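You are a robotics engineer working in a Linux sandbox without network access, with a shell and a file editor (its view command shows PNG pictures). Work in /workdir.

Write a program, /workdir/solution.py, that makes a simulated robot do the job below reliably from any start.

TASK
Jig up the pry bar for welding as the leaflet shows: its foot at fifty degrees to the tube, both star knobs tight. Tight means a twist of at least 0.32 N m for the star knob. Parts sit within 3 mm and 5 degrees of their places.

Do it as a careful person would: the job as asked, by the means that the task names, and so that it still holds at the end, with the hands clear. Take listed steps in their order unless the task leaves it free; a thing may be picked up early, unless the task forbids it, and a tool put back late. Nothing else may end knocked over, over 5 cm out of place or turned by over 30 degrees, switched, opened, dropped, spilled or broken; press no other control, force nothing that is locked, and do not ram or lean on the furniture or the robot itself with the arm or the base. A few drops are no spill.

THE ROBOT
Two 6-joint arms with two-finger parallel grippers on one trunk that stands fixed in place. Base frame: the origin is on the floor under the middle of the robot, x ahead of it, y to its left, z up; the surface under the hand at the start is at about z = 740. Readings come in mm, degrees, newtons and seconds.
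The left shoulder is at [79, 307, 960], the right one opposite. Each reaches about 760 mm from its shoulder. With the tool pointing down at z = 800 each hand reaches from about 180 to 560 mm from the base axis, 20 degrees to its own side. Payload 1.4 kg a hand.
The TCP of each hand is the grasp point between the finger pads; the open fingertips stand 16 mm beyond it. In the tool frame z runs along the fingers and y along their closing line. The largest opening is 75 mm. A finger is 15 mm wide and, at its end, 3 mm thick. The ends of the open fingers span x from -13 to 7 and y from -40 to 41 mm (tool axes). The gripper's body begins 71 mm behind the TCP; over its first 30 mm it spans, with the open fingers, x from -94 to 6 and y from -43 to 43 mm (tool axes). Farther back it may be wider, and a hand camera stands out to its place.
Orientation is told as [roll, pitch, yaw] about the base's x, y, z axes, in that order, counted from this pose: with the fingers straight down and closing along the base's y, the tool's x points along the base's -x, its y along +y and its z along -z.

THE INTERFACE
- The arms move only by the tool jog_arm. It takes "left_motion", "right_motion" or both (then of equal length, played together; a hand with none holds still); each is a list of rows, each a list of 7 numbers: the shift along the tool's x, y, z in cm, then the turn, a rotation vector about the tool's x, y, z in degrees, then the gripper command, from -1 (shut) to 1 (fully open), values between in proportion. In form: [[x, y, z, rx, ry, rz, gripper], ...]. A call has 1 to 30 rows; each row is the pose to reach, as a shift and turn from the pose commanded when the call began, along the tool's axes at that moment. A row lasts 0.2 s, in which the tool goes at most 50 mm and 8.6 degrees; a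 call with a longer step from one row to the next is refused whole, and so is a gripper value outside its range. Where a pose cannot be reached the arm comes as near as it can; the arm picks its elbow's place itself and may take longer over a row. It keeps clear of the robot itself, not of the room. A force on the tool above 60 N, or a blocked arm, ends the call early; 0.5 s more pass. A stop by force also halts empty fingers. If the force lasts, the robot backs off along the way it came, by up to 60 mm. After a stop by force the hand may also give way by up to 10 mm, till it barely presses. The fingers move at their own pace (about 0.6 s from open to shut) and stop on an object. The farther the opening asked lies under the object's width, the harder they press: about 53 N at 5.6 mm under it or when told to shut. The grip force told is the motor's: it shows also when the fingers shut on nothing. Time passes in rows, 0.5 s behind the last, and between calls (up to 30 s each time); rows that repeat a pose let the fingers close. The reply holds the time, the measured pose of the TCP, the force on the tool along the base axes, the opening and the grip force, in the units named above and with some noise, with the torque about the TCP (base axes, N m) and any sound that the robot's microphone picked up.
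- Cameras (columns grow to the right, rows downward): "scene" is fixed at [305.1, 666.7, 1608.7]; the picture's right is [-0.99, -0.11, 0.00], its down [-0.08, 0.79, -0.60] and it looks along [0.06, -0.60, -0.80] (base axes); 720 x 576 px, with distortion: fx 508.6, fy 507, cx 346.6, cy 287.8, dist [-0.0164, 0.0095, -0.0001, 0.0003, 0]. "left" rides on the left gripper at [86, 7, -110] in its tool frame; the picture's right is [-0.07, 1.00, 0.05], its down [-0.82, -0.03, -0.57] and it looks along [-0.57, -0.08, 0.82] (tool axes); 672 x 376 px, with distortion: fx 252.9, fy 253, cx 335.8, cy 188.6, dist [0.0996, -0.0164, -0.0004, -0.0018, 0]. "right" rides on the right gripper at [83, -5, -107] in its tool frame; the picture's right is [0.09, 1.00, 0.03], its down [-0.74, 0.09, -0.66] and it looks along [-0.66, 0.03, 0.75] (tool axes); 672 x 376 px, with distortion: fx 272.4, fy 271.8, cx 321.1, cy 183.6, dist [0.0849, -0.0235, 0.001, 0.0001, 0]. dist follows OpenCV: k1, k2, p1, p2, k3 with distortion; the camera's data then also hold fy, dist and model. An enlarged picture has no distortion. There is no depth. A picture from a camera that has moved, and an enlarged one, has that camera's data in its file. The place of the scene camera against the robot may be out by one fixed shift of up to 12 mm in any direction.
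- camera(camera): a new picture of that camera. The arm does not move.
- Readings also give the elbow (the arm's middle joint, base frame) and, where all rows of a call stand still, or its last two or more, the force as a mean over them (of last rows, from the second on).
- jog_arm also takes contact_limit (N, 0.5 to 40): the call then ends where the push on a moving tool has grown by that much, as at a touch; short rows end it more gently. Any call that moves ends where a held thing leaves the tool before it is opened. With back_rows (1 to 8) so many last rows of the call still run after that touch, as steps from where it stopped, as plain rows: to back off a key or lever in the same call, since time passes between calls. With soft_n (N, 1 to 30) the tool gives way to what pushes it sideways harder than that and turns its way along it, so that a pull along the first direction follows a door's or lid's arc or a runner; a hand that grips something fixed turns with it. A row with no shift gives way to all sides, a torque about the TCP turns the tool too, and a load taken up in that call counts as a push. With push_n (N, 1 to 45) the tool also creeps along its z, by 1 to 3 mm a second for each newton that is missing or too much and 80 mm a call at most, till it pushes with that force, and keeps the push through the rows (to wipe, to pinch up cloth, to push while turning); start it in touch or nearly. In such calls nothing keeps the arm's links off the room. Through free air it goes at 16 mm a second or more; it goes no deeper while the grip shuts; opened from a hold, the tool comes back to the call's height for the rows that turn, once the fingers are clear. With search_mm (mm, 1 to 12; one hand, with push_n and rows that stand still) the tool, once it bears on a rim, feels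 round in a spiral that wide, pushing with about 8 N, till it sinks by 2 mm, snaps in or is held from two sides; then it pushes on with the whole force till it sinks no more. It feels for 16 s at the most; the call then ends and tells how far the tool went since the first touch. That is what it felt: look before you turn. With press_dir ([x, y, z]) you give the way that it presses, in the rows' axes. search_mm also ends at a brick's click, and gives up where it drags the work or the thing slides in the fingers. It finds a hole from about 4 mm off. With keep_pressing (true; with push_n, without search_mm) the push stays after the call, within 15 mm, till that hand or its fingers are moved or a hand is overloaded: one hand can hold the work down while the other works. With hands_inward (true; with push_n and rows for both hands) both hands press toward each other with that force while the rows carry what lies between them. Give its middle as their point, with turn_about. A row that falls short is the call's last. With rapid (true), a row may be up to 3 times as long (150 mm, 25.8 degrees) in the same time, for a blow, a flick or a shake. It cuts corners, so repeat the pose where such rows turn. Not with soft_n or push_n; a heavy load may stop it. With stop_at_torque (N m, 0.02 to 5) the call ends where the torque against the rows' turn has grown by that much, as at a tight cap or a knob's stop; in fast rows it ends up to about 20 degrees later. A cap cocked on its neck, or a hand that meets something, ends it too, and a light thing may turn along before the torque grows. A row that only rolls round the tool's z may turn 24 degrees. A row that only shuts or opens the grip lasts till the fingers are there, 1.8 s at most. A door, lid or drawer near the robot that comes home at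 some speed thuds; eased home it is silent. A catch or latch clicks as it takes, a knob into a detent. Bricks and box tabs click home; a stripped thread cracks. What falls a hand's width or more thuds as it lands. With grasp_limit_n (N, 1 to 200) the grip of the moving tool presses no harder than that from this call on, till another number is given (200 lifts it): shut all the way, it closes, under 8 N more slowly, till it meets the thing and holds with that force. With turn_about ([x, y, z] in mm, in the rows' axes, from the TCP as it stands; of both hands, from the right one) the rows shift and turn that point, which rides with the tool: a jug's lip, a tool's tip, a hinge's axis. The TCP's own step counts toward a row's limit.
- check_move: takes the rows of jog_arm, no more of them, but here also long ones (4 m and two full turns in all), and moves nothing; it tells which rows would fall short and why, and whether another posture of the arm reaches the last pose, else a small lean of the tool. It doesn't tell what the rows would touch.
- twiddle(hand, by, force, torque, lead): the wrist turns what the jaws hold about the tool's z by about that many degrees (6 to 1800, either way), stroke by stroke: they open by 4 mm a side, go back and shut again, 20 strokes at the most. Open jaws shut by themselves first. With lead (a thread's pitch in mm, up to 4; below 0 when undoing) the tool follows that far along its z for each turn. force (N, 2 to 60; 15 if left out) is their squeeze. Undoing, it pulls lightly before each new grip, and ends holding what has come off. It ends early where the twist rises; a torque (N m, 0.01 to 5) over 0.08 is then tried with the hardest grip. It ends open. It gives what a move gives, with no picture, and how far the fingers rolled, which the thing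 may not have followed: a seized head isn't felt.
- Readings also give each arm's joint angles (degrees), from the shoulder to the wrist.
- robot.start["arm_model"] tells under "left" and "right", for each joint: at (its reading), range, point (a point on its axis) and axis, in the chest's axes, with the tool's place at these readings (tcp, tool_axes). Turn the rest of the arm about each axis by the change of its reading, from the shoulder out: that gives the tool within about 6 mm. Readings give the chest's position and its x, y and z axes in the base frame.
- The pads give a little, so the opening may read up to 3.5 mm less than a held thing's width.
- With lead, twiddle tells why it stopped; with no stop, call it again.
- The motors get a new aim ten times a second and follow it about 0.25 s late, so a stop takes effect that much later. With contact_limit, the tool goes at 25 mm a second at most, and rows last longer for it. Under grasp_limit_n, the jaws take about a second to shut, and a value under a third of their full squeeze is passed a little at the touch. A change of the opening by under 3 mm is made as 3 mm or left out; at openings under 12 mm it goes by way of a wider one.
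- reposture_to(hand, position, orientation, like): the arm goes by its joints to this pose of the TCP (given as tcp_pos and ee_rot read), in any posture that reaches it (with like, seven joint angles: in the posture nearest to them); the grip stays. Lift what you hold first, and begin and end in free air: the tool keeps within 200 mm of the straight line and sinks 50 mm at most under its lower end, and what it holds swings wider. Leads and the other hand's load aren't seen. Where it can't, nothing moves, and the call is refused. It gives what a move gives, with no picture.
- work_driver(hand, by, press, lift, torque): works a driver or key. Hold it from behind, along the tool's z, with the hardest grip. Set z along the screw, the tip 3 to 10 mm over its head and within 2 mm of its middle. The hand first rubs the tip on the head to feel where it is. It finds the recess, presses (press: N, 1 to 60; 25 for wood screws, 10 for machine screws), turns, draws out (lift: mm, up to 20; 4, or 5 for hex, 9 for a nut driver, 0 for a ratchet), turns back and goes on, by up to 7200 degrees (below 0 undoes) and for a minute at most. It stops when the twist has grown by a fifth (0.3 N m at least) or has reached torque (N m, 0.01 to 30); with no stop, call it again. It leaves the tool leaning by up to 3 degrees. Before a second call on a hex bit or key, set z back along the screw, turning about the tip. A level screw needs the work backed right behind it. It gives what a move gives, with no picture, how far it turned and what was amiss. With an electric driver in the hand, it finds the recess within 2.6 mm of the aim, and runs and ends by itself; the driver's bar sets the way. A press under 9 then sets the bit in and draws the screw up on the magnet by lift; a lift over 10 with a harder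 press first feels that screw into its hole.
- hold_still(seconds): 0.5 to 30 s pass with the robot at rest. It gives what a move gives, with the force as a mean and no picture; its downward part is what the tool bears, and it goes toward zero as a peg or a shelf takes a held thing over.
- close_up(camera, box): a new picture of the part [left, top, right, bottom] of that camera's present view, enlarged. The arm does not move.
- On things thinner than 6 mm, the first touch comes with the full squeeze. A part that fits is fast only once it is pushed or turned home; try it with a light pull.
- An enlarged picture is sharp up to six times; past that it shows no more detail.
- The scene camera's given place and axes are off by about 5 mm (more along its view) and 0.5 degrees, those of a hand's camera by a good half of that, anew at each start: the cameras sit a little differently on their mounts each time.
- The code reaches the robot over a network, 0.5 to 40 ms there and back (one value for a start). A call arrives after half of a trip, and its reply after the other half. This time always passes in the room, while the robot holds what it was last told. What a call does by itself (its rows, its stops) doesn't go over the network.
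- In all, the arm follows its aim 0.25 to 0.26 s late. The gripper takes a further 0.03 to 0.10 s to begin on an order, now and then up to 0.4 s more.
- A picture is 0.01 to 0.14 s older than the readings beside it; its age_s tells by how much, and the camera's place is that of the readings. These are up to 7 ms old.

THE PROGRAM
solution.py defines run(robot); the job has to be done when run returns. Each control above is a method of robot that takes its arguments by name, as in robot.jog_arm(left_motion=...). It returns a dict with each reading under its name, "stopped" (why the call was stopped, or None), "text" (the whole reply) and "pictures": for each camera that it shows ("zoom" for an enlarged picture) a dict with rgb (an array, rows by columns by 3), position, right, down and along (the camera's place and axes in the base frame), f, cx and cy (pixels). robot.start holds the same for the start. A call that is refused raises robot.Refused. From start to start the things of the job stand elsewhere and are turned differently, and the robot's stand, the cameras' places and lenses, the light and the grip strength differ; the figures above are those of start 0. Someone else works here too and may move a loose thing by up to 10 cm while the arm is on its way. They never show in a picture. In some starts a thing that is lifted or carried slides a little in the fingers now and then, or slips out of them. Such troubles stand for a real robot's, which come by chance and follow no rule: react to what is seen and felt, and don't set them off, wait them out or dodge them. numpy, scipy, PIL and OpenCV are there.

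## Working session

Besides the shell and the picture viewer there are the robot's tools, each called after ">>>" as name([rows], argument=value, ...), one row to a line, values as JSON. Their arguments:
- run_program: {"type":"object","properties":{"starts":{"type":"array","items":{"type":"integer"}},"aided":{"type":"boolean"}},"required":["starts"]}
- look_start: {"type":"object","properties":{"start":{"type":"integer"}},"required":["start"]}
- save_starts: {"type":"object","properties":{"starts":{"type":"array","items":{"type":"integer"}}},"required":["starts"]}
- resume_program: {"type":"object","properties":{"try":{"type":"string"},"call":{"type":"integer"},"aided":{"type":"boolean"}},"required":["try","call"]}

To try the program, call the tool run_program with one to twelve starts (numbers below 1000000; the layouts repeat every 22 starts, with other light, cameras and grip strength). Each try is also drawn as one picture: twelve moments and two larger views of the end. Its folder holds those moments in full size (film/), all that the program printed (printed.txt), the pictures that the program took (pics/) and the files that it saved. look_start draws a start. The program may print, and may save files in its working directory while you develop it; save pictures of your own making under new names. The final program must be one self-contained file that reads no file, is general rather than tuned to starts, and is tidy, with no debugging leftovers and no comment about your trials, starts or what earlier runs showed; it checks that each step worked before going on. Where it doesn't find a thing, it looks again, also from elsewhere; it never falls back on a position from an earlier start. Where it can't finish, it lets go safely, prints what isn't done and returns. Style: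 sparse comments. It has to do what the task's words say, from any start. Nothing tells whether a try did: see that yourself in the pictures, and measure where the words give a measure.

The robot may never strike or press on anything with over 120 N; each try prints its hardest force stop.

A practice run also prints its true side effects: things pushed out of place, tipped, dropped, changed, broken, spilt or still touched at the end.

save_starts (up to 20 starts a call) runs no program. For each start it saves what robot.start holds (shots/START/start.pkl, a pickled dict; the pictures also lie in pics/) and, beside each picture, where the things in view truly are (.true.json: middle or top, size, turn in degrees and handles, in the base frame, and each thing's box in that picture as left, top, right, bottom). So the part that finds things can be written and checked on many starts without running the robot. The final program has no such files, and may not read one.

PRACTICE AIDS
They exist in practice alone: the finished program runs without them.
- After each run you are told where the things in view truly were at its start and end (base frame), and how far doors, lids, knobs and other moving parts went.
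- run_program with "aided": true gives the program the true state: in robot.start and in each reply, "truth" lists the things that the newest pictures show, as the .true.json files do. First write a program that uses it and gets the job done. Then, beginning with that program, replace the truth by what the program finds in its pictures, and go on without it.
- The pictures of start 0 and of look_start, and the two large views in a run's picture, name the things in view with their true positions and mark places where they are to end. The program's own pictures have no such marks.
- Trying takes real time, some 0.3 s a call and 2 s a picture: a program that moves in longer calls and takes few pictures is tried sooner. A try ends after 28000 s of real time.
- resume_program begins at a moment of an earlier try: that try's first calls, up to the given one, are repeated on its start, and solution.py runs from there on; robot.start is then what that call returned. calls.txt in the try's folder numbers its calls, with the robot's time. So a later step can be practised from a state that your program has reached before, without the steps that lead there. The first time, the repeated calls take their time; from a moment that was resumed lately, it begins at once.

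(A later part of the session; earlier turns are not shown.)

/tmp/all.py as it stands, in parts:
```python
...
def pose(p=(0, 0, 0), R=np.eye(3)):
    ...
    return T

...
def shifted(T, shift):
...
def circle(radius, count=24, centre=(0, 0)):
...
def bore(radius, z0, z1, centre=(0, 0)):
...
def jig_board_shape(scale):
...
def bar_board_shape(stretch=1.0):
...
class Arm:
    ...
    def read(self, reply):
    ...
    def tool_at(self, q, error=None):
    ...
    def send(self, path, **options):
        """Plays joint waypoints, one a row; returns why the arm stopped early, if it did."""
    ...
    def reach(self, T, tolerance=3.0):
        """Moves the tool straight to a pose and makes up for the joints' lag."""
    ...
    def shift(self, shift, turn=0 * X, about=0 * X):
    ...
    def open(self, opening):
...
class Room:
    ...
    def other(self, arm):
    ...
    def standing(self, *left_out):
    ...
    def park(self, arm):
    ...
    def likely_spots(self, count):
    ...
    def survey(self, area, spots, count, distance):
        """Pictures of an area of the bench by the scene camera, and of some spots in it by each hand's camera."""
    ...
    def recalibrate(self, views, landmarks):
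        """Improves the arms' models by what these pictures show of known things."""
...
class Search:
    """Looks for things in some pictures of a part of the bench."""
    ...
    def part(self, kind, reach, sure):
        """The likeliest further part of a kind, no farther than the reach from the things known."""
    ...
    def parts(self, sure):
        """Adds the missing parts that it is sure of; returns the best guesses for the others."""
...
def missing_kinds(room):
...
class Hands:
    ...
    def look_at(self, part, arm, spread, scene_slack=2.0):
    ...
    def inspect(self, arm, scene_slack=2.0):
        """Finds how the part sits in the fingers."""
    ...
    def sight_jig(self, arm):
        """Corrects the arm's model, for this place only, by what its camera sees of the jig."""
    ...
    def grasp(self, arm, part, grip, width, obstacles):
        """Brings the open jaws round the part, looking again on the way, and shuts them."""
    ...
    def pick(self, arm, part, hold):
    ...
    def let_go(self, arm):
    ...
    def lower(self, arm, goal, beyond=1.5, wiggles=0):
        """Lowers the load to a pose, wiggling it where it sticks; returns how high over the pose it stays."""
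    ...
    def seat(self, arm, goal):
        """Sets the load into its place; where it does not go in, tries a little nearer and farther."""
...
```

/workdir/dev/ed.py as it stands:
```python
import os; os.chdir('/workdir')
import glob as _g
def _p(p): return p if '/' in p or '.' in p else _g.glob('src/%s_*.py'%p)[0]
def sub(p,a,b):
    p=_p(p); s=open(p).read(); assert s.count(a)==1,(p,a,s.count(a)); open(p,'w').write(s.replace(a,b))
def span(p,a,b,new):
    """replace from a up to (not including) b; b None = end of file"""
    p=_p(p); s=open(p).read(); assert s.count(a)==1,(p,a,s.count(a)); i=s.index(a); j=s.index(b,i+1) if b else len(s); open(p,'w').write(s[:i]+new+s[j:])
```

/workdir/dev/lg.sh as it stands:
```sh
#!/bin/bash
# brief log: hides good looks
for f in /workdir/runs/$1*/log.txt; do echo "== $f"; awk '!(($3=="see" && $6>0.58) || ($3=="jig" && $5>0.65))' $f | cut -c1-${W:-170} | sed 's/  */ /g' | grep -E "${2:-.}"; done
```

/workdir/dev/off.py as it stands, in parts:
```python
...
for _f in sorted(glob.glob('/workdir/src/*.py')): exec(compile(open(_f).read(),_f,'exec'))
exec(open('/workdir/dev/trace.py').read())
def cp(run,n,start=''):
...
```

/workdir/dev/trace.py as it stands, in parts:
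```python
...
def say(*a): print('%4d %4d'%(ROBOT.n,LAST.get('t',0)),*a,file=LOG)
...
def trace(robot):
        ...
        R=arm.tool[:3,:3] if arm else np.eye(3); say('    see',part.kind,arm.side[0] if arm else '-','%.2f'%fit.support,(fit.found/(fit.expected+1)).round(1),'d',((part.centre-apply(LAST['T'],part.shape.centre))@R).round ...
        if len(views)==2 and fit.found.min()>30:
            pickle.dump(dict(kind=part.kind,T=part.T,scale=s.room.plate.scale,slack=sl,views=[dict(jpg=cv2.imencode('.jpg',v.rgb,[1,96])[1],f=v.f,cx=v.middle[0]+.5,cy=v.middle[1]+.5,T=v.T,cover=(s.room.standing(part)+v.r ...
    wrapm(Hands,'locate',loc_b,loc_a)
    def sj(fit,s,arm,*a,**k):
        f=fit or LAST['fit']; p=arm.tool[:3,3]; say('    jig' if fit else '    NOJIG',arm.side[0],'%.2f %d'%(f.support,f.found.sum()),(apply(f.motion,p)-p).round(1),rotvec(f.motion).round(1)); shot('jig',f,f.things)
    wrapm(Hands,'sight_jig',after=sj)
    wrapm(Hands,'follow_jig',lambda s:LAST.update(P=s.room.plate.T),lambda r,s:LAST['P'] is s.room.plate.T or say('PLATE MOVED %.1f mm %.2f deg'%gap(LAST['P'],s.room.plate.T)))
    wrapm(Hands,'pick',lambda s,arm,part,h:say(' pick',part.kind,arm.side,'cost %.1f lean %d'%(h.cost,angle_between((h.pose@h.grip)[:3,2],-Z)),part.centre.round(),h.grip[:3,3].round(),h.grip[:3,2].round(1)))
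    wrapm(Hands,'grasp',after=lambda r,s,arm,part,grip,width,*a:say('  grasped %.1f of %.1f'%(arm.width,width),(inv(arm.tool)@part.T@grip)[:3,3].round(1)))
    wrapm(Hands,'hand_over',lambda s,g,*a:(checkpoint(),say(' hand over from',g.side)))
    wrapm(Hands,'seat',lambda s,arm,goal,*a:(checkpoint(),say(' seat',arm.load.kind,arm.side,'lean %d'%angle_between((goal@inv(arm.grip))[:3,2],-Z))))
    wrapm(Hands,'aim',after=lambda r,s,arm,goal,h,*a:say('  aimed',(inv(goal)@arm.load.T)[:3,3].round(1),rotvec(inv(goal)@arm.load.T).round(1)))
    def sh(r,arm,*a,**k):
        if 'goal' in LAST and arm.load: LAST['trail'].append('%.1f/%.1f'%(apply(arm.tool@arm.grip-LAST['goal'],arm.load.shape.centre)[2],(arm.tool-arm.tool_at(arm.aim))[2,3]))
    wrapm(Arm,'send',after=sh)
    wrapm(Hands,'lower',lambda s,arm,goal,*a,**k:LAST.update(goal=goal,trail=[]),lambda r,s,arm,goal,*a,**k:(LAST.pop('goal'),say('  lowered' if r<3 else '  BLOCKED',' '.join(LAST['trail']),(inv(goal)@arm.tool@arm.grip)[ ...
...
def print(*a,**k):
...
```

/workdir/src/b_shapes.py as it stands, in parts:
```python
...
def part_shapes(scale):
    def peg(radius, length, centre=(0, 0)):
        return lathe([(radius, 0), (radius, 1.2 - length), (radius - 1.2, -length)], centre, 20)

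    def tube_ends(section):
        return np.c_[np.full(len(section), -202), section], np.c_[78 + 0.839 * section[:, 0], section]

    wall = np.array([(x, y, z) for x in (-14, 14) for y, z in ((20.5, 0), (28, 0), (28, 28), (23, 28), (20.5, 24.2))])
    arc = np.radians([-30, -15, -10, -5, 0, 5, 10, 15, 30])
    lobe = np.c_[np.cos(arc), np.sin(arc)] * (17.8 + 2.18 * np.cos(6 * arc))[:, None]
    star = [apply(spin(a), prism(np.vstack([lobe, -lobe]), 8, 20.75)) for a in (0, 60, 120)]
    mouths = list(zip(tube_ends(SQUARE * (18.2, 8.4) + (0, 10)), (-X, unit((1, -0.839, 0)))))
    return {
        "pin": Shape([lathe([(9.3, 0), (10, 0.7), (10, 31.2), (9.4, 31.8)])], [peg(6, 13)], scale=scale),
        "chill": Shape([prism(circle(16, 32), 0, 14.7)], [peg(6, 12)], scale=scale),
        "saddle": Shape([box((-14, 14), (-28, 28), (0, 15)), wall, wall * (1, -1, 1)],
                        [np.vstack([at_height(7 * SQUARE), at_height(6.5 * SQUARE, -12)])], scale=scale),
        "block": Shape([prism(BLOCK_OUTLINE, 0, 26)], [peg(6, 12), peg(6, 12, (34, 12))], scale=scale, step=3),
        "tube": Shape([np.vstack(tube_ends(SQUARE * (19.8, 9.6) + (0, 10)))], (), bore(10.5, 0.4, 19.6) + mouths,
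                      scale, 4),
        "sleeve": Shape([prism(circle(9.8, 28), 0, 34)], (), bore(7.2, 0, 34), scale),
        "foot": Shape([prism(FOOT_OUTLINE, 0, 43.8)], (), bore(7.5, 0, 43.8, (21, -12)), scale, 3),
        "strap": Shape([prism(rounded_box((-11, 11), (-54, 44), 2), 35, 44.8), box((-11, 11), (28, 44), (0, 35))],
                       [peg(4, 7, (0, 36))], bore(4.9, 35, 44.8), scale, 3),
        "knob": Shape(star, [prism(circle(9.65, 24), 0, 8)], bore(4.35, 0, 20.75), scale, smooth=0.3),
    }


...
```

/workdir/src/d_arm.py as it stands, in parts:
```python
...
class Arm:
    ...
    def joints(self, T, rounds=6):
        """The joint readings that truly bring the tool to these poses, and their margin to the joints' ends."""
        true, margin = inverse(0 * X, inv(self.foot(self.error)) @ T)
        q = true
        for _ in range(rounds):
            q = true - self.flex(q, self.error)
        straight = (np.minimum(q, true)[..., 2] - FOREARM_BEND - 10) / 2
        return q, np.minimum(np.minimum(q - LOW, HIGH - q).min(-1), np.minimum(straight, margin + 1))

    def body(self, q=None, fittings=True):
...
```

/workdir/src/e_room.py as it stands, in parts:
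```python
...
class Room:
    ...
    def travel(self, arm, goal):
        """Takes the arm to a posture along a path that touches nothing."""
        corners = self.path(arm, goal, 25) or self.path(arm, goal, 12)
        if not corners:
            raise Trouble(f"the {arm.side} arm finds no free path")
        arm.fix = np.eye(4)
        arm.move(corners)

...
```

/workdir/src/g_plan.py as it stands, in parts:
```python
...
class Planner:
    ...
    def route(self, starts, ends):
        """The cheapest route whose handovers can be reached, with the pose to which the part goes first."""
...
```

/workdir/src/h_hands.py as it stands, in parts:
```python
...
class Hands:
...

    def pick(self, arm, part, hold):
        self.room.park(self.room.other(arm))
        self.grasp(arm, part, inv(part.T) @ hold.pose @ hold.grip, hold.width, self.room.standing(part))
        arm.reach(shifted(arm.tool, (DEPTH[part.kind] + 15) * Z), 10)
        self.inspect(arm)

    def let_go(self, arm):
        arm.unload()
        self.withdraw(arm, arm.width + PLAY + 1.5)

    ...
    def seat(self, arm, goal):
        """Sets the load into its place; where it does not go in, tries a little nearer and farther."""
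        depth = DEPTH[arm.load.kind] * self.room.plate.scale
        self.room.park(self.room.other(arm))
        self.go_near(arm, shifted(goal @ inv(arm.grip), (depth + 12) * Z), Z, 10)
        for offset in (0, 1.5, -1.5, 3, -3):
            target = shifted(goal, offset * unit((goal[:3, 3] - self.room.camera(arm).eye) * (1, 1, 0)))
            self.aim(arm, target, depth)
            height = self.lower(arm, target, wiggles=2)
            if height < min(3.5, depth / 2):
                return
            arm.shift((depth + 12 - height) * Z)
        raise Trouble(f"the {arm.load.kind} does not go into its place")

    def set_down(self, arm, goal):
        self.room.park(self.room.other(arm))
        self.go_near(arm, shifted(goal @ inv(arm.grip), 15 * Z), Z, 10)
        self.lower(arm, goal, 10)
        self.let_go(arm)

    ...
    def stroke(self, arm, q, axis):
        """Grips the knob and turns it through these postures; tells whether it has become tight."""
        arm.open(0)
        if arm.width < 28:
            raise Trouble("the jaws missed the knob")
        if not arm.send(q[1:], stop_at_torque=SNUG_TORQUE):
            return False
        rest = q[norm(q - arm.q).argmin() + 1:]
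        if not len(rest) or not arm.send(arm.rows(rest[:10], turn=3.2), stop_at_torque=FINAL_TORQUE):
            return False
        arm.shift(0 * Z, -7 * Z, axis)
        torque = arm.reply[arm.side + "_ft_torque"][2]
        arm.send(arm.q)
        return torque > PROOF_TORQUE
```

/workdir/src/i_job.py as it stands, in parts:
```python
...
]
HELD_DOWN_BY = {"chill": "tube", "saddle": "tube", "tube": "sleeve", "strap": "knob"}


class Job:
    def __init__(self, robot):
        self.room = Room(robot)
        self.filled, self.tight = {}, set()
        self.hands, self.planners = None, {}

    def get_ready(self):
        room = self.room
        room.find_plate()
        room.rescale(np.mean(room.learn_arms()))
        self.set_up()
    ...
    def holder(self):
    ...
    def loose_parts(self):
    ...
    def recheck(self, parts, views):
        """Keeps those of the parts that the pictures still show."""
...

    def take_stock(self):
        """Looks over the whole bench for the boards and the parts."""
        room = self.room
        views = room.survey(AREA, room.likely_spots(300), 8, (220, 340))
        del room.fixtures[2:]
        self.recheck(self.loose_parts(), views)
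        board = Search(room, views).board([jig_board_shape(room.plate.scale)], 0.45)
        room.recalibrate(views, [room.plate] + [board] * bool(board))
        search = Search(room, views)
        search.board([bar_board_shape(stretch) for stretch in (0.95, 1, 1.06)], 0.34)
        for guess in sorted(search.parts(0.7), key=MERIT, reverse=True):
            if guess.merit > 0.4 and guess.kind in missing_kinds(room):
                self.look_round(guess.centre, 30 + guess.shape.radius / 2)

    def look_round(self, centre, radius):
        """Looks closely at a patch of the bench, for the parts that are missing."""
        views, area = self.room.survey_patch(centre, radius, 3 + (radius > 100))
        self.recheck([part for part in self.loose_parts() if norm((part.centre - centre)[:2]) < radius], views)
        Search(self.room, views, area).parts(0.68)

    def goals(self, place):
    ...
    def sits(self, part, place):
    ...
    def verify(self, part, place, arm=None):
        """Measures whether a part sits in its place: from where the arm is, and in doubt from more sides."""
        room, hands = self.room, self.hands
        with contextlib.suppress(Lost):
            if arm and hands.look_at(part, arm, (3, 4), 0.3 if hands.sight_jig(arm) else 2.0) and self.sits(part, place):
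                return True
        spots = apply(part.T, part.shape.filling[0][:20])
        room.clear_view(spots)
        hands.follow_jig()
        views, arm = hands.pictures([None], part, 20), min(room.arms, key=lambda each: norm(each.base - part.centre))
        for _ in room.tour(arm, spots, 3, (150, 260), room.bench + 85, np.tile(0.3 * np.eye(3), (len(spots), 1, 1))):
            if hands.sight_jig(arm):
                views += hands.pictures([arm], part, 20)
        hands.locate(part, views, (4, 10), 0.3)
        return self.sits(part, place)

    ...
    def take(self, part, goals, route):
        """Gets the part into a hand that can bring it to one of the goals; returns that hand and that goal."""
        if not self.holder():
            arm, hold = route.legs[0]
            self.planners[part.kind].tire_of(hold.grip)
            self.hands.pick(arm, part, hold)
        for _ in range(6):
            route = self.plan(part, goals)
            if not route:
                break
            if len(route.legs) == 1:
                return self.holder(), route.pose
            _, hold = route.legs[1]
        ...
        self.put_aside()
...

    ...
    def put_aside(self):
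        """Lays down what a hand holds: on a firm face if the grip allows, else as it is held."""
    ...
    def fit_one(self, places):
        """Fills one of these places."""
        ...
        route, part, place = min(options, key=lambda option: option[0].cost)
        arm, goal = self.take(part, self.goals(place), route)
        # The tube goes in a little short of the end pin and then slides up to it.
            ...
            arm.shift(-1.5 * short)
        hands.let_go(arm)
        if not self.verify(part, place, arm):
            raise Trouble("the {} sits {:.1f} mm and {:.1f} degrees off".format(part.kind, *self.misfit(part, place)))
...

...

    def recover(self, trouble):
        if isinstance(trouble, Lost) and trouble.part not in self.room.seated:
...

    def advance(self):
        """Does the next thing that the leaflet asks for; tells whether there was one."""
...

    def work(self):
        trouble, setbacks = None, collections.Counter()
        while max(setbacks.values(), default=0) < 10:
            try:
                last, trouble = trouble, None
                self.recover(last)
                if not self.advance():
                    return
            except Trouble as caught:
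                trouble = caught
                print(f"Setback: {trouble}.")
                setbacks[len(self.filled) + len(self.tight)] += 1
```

```bash
cd /workdir && python - <<'E'
exec(open('dev/ed.py').read())
sub('b',"circle(9.8, 28), 0, 34)], (), bore(7.2, 0, 34)","circle(10.05, 28), 0, 34)], (), bore(7.35, 0, 34)")
sub('d','''        return q, np.minimum(np.minimum(q - LOW, HIGH - q).min(-1), np.minimum(straight, margin + 1))
''','''        ends = np.minimum(q - LOW, HIGH - q).min(-1)
        return q, np.min([ends - 6 * (ends < 1), straight, margin + 1], 0)
''')
sub('e','''        """Takes the arm to a posture along a path that touches nothing."""
''','''        """Takes the arm to a posture along a path that touches nothing."""
        goal = np.clip(goal, LOW + 1, HIGH - 1)
''')
span('h','    def pick(self','    def let_go','''    def pick(self, arm, part, hold, lift):
        self.room.park(self.room.other(arm))
        self.grasp(arm, part, inv(part.T) @ hold.pose @ hold.grip, hold.width, self.room.standing(part))
        arm.reach(shifted(arm.tool, lift * Z), 10)
        self.inspect(arm)

''')
sub('h','''            arm.shift((depth + 12 - height) * Z)
''','''            arm.send(arm.q)
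            arm.shift((depth + 10 - height) * Z)
''')
sub('h','''    def set_down(self''','''    def slide(self, arm, goal, way):
        """Slides the load one way until it is past a pose or bears against something."""
        free_lag = (arm.tool_at(arm.aim) - arm.tool)[:3, 3] @ way
        for _ in range(5):
            lag = (arm.tool_at(arm.aim) - arm.tool)[:3, 3] @ way
            if (arm.tool @ arm.grip - goal)[:3, 3] @ way > 1.2 or lag - free_lag > 3.5:
                break
            arm.shift(1.5 * way)

    def set_down(self''')
sub('i','''HELD_DOWN_BY = {"chill": "tube", "saddle": "tube", "tube": "sleeve", "strap": "knob"}
''','''HELD_DOWN_BY = {"chill": "tube", "saddle": "tube", "tube": "strap", "strap": "knob"}
# Where, in its own frame, a part has most room on the way down.
WAY_IN = {"tube": (2, 0, 0), "foot": (1, 0.35, 0)}
''')
sub('i','''hands.look_at(part, arm, (3, 4), 0.3 if hands.sight_jig(arm) else 2.0) and self.sits(part, place):
''','''hands.look_at(part, arm, ON_ITS_SEAT, 0.3 if hands.sight_jig(arm) else 2) and self.sits(part, place):
''')
sub('i','''

class Job:''','''ON_ITS_SEAT = np.diag(np.array([3, 3, 0.6, 3, 3, 4]) ** -2.0)


class Job:''')
sub('i',"self.hands.pick(arm, part, hold)","self.hands.pick(arm, part, hold, DEPTH[part.kind] + 15)")
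span('i','''        arm, goal = self.take(part''','''        hands.let_go(arm)
        if not self.verify''','''        if part.kind == "tube" and STEPS[4][0] in self.filled:
            (arm, hold), goal = route.legs[0], self.goals(place)[0]
            hands.pick(arm, part, hold, 2)
            hands.aim(arm, goal, 0)
            hands.lower(arm, goal, wiggles=2)
        else:
            arm, goal = self.take(part, self.goals(place), route)
            hands.seat(arm, goal @ pose(WAY_IN.get(part.kind, 0 * X)))
        if part.kind == "tube":
            hands.slide(arm, goal, -goal[:3, 0])
''')
span('i','''    def take_stock(self''','''    def look_round''','''    def search_bench(self):
        """Looks over the whole bench for the boards and the parts; returns guesses for those still missing."""
        room = self.room
        views = room.survey(AREA, room.likely_spots(300), 8, (220, 340))
        del room.fixtures[2:]
        board = Search(room, views).board([jig_board_shape(room.plate.scale)], 0.45)
        room.recalibrate(views, [room.plate] + [board] * bool(board))
        Search(room, views).board([bar_board_shape(stretch) for stretch in (0.95, 1, 1.06)], 0.34)
        self.recheck(self.loose_parts(), views)
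        return Search(room, views).parts(0.7)

    def take_stock(self):
        for guess in sorted(self.search_bench(), key=MERIT, reverse=True):
            if guess.merit > 0.4 and guess.kind in missing_kinds(self.room):
                self.look_round(guess.centre, 30 + guess.shape.radius / 2)

''')
span('i','    def recover(self','    def advance','''    def recover(self, trouble, count):
        lost = isinstance(trouble, Lost) and trouble.part in self.loose_parts()
        if self.holder() and (lost or count % 3 == 0):
            self.put_aside()
        if lost:
            self.room.parts.remove(trouble.part)
            self.look_round(trouble.part.centre, 100 + trouble.part.shape.radius / 2)

''')
span('i','    def work(self',None,'''    def work(self):
        pending, setbacks = [], collections.Counter()
        while max(setbacks.values(), default=0) < 10:
            try:
                if pending:
                    self.recover(*pending.pop())
                if not self.advance():
                    return
            except Trouble as trouble:
                print(f"Setback: {trouble}.")
                stage = len(self.filled) + len(self.tight)
                setbacks[stage] += 1
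                pending = [(trouble.with_traceback(None), setbacks[stage])]
''')
sub('dev/trace.py',"lambda s,arm,part,h:say(' pick'","lambda s,arm,part,h,l:say(' pick'")
E
ls runs/029_start65/cp | tail -4; echo 029_start65/cp/0580.pkl > resume.txt
```

```text
0472.pkl
0509.pkl
0523.pkl
0580.pkl
```

>>> resume_program(try="029_start65", call=580, aided=true)

```text
start 65: the program ran to its end; ended at 1256 s after 393 calls; force stops 0; side effects: none; picture: runs/030_start65/film.png
truly, at the start (base frame, mm): jig plate middle [393.0, 225.0, 773.0], turned -82.0 degrees; stop pin middle [466.0, 18.0, 742.0], turned 7.0 degrees; stop pin middle [281.0, -177.0, 754.0], turned 151.0 degrees; stop pin middle [403.0, -4.0, 754.0], turned 11.0 degrees; tube saddle middle [405.0, -57.0, 758.0], turned 102.0 degrees; clamp strap middle [531.0, -94.0, 768.0], turned -78.0 degrees; tube saddle middle [490.0, -39.0, 758.0], turned 102.0 degrees; clamp strap middle [556.0, -185.0, 747.0], turned -34.0 degrees; copper chill block middle [565.0, -23.0, 752.0], turned 58.0 degrees; angle block middle [431.0, -166.0, 757.0], turned -78.0 degrees; handle tube middle [357.0, 638.0, 766.0], turned -1.0 degrees; steel sleeve middle [312.0, 557.0, 761.0], turned -147.0 degrees; forged bar foot middle [240.0, 506.0, 766.0], turned 155.0 degrees; star knob middle [398.0, 510.0, 755.0], turned -126.0 degrees; star knob middle [441.0, 579.0, 755.0], turned -86.0 degrees; bar parts board middle [357.0, 582.0, 745.0], turned -91.0 degrees
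truly, at the end (base frame, mm): jig plate middle [393.0, 225.0, 773.0], turned -82.0 degrees; stop pin middle [381.0, 74.0, 767.0], turned -125.0 degrees; stop pin middle [322.0, 393.0, 767.0], turned -172.0 degrees; stop pin middle [319.0, 130.0, 767.0], turned 65.0 degrees; tube saddle middle [330.0, 338.0, 765.0], turned 99.0 degrees; clamp strap middle [378.0, 257.0, 776.0], turned -82.0 degrees; tube saddle middle [342.0, 252.0, 765.0], turned 98.0 degrees; clamp strap middle [365.0, 343.0, 776.0], turned -82.0 degrees; angle block middle [417.0, 113.0, 764.0], turned -82.0 degrees; handle tube middle [344.0, 242.0, 782.0], turned -82.0 degrees; steel sleeve middle [351.0, 191.0, 788.0], turned 161.0 degrees; forged bar foot middle [378.0, 90.0, 779.0], turned -31.0 degrees; star knob middle [382.0, 258.0, 811.0], turned 90.0 degrees; star knob middle [370.0, 343.0, 811.0], turned -95.0 degrees; bar parts board middle [357.0, 581.0, 745.0], turned -91.0 degrees
```

```bash
cd /workdir; dev/lg.sh 030 | grep -v stroke
```

```text
== /workdir/runs/030_start65/log.txt
 586 662 jig l 0.65 1142 [-1.1 1. -0.1] [-0.2 -0.1 0.2]
 592 668 jig l 0.64 805 [1.1 0.4 0.6] [-0.1 0.6 0.2]
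 593 668 MISFIT tube 5.6 mm 14.0 deg [2.6 1.7 4.7]
 593 668 pick tube left cost 1.8 lean 21 [310. 250. 795.] [-34. -0. 14.] [-0.3 0. -1. ]
 603 680 grasped 38.4 of 38.1 [-0.4 0.4 0.1]
 607 681 jig l 0.62 315 [-0.2 0.7 0. ] [-0.3 -0.2 -0.1]
 623 688 aimed [ 0.5 -0.4 4.6] [-1.4 -0.6 -0.1]
 625 691 lowered 2.4/-0.6 1.8/1.3 [-1.3 -0.4 1.9] [-2.0, -0.2, 6.7]
 628 693 jig l 0.60 351 [-0.3 -1.4 -0.1] [-0.5 -0.2 -0.1]
 630 693 misfit tube 0.9 mm 0.4 deg [-0.9 0.4 -0.1]
 631 693 pick strap left cost 4.6 lean 59 [493. -85. 780.] [-0. 29. 41.] [-0. 0.9 -0.5]
 644 707 grasped 20.7 of 21.1 [0.5 1.1 0.6]
 647 709 seat strap left lean 60
 655 715 aimed [ 0.1 -0.1 30.1] [-0.3 0.2 -0.2]
 665 724 lowered 27.0/-5.5 23.5/-5.5 20.0/-5.4 15.9/-6.0 13.3/-5.2 8.6/-6.4 5.0/-6.5 2.2/-5.8 -0.5/-4.9 -0.6/-4.4 [-0.2 -0.2 -0.6] [-1.8, -0.6, 5.6]
 670 727 misfit strap 0.8 mm 2.3 deg [ 0.5 0.3 -0.6]
 671 727 pick strap right cost 1.0 lean 19 [ 517. -178. 758.] [-0. 11. 42.] [ 0. -0.3 -1. ]
 682 741 grasped 20.7 of 21.1 [0. 0.2 0.1]
 685 742 hand over from right
 698 758 grasped 20.7 of 21.1 [-2.2 -0. 0.2]
 702 760 hand over from left
 716 780 grasped 20.7 of 21.1 [-1.4 0.3 0.3]
 720 783 see strap r 0.55 [0.6 0. ] d [3.8 0.5 0.7] [6.2 0. 3.6] sc 0.0
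 720 783 hand over from right
 736 803 grasped 20.7 of 21.1 [-0.7 1.1 -0.5]
 740 805 seat strap left lean 1
 743 814 jig l 0.64 1141 [-0.7 1.1 0.6] [0. 0.2 0.3]
 747 816 jig l 0.63 1051 [ 0.4 -1. -0.3] [-0.1 -0.2 -0.4]
 751 818 jig l 0.65 1067 [ 0.3 -0. -0.2] [ 0. -0.1 -0. ]
 753 819 jig l 0.65 1060 [-0.1 -0.1 -0.2] [-0. 0.1 -0. ]
 753 819 aimed [-0. -0.4 27.3] [ 0.1 -0.3 0.2]
 762 828 lowered 25.2/0.8 21.4/0.5 17.2/-0.2 13.2/-0.7 10.3/-0.0 7.1/0.2 3.5/0.1 0.2/0.3 -0.7/0.6 [ 0.5 0.1 -0.7] [-3.8, -0.4, 0.1]
 765 830 jig l 0.65 1142 [-0.1 -0.2 -0.1] [-0.1 -0.1 0.1]
 767 830 misfit strap 1.0 mm 0.2 deg [ 0.2 0.6 -0.8]
 768 830 pick knob left cost 0.9 lean 0 [408. 589. 765.] [-0. -0. 24.] [ 0. 0. -1.]
 781 843 grasped 35.0 of 34.2 [-2.1 -5. 1.4]
 784 844 seat knob left lean 2
 796 852 aimed [-0.2 -0.3 10.7] [ 0. 0.1 -0.3]
 800 857 lowered 8.0/1.4 4.5/1.3 0.6/1.0 -0.3/2.3 [ 0.4 -0.8 -0.3] [-1.8, -0.2, 5.8]
 803 859 jig l 0.65 1477 [ 0.4 -0.2 0.2] [-0.1 0.1 -0. ]
 805 859 misfit knob 0.8 mm 0.5 deg [ 0.5 0.6 -0.2]
 806 859 PLATE MOVED 0.6 mm 0.12 deg
 806 859 pick knob left cost 0.9 lean 0 [365. 521. 766.] [-0. -0. 24.] [ 0. 0. -1.]
 819 875 grasped 35.0 of 34.2 [-0.9 -1.3 -1.1]
 822 876 seat knob left lean 0
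 825 886 jig l 0.64 1084 [ 0.9 0.2 -0.4] [-0.2 -0.1 -0.2]
 829 887 jig l 0.63 998 [0.2 0.2 0.2] [0. 0. 0.1]
 833 889 jig l 0.62 933 [0.1 1. 0. ] [-0.1 -0. 0.2]
 833 889 aimed [-0.6 0.2 11.8] [ 0.2 0.2 -0.2]
 837 893 lowered 9.1/1.7 5.0/1.2 1.8/1.4 0.0/2.9 [0.2 0.2 0. ] [1.4, -2.0, 8.6]
 840 896 jig l 0.64 1274 [-0.6 -0.6 0.8] [ 0.1 -0.1 -0. ]
 842 896 misfit knob 0.5 mm 0.4 deg [0.2 0.4 0.2]
 843 896 arc left 24 15
 896 1066 > l stopped in row 9 (left hand): the torque grew by the amount asked; the commanded pose is now the measured one
 897 1072 > l stopped in row 14 (left hand): the torque grew by the amount asked; the commanded pose is now the measured one
 899 1074 TIGHT [2.6, 2.5, 0.8] [-0.21, 0.0, -0.03]
 904 1076 jig l 0.65 1559 [0.3 0.8 0.2] [-0.1 -0.1 -0. ]
 906 1076 misfit knob 1.1 mm 0.3 deg [ 0.3 0.8 -0.7]
 907 1076 arc left 24 15
 912 1082 jig l 0.65 1432 [ 0.1 -0.6 -0.1] [-0. 0. -0.]
 960 1240 > l stopped in row 8 (left hand): the torque grew by the amount asked; the commanded pose is now the measured one
 961 1246 > l stopped in row 11 (left hand): the torque grew by the amount asked; the commanded pose is now the measured one
 963 1248 TIGHT [-3.2, 2.7, 0.7] [-0.33, 0.0, -0.12]
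 970 1250 misfit knob 0.3 mm 0.5 deg [-0.1 0.2 0.1]
 973 1255 END cpu 40 mem 234 14 2
```

```bash
cd /workdir && ls && ls src dev && wc -l src/*.py
```

```text
dev
pics
resume.txt
runs
shots
solution.py
src
start0
worlds
dev:
__pycache__
basic.py
cache.py
cal0.py
cal1.py
cal2.py
dims.py
ed.py
feat.py
grip0.py
lg.sh
lib.py
marks0.py
meas0.py
mock.py
mont.py
off.py
prof.py
rec.py
survey_solution.py
sv.py
t1.py
t10.py
t11.py
t12.py
t13.py
t14.py
t2.py
t3.py
t4.py
t5.py
t6.py
t7.py
t8.py
t9.py
trace.py
truth.py
tune.py
v0.py
world.py

src:
a_geom.py
b_shapes.py
c_vision.py
d_arm.py
e_room.py
f_search.py
g_plan.py
h_hands.py
i_job.py
   161 src/a_geom.py
   334 src/b_shapes.py
   539 src/c_vision.py
   215 src/d_arm.py
   343 src/e_room.py
   164 src/f_search.py
   211 src/g_plan.py
   265 src/h_hands.py
   270 src/i_job.py
  2502 total
```

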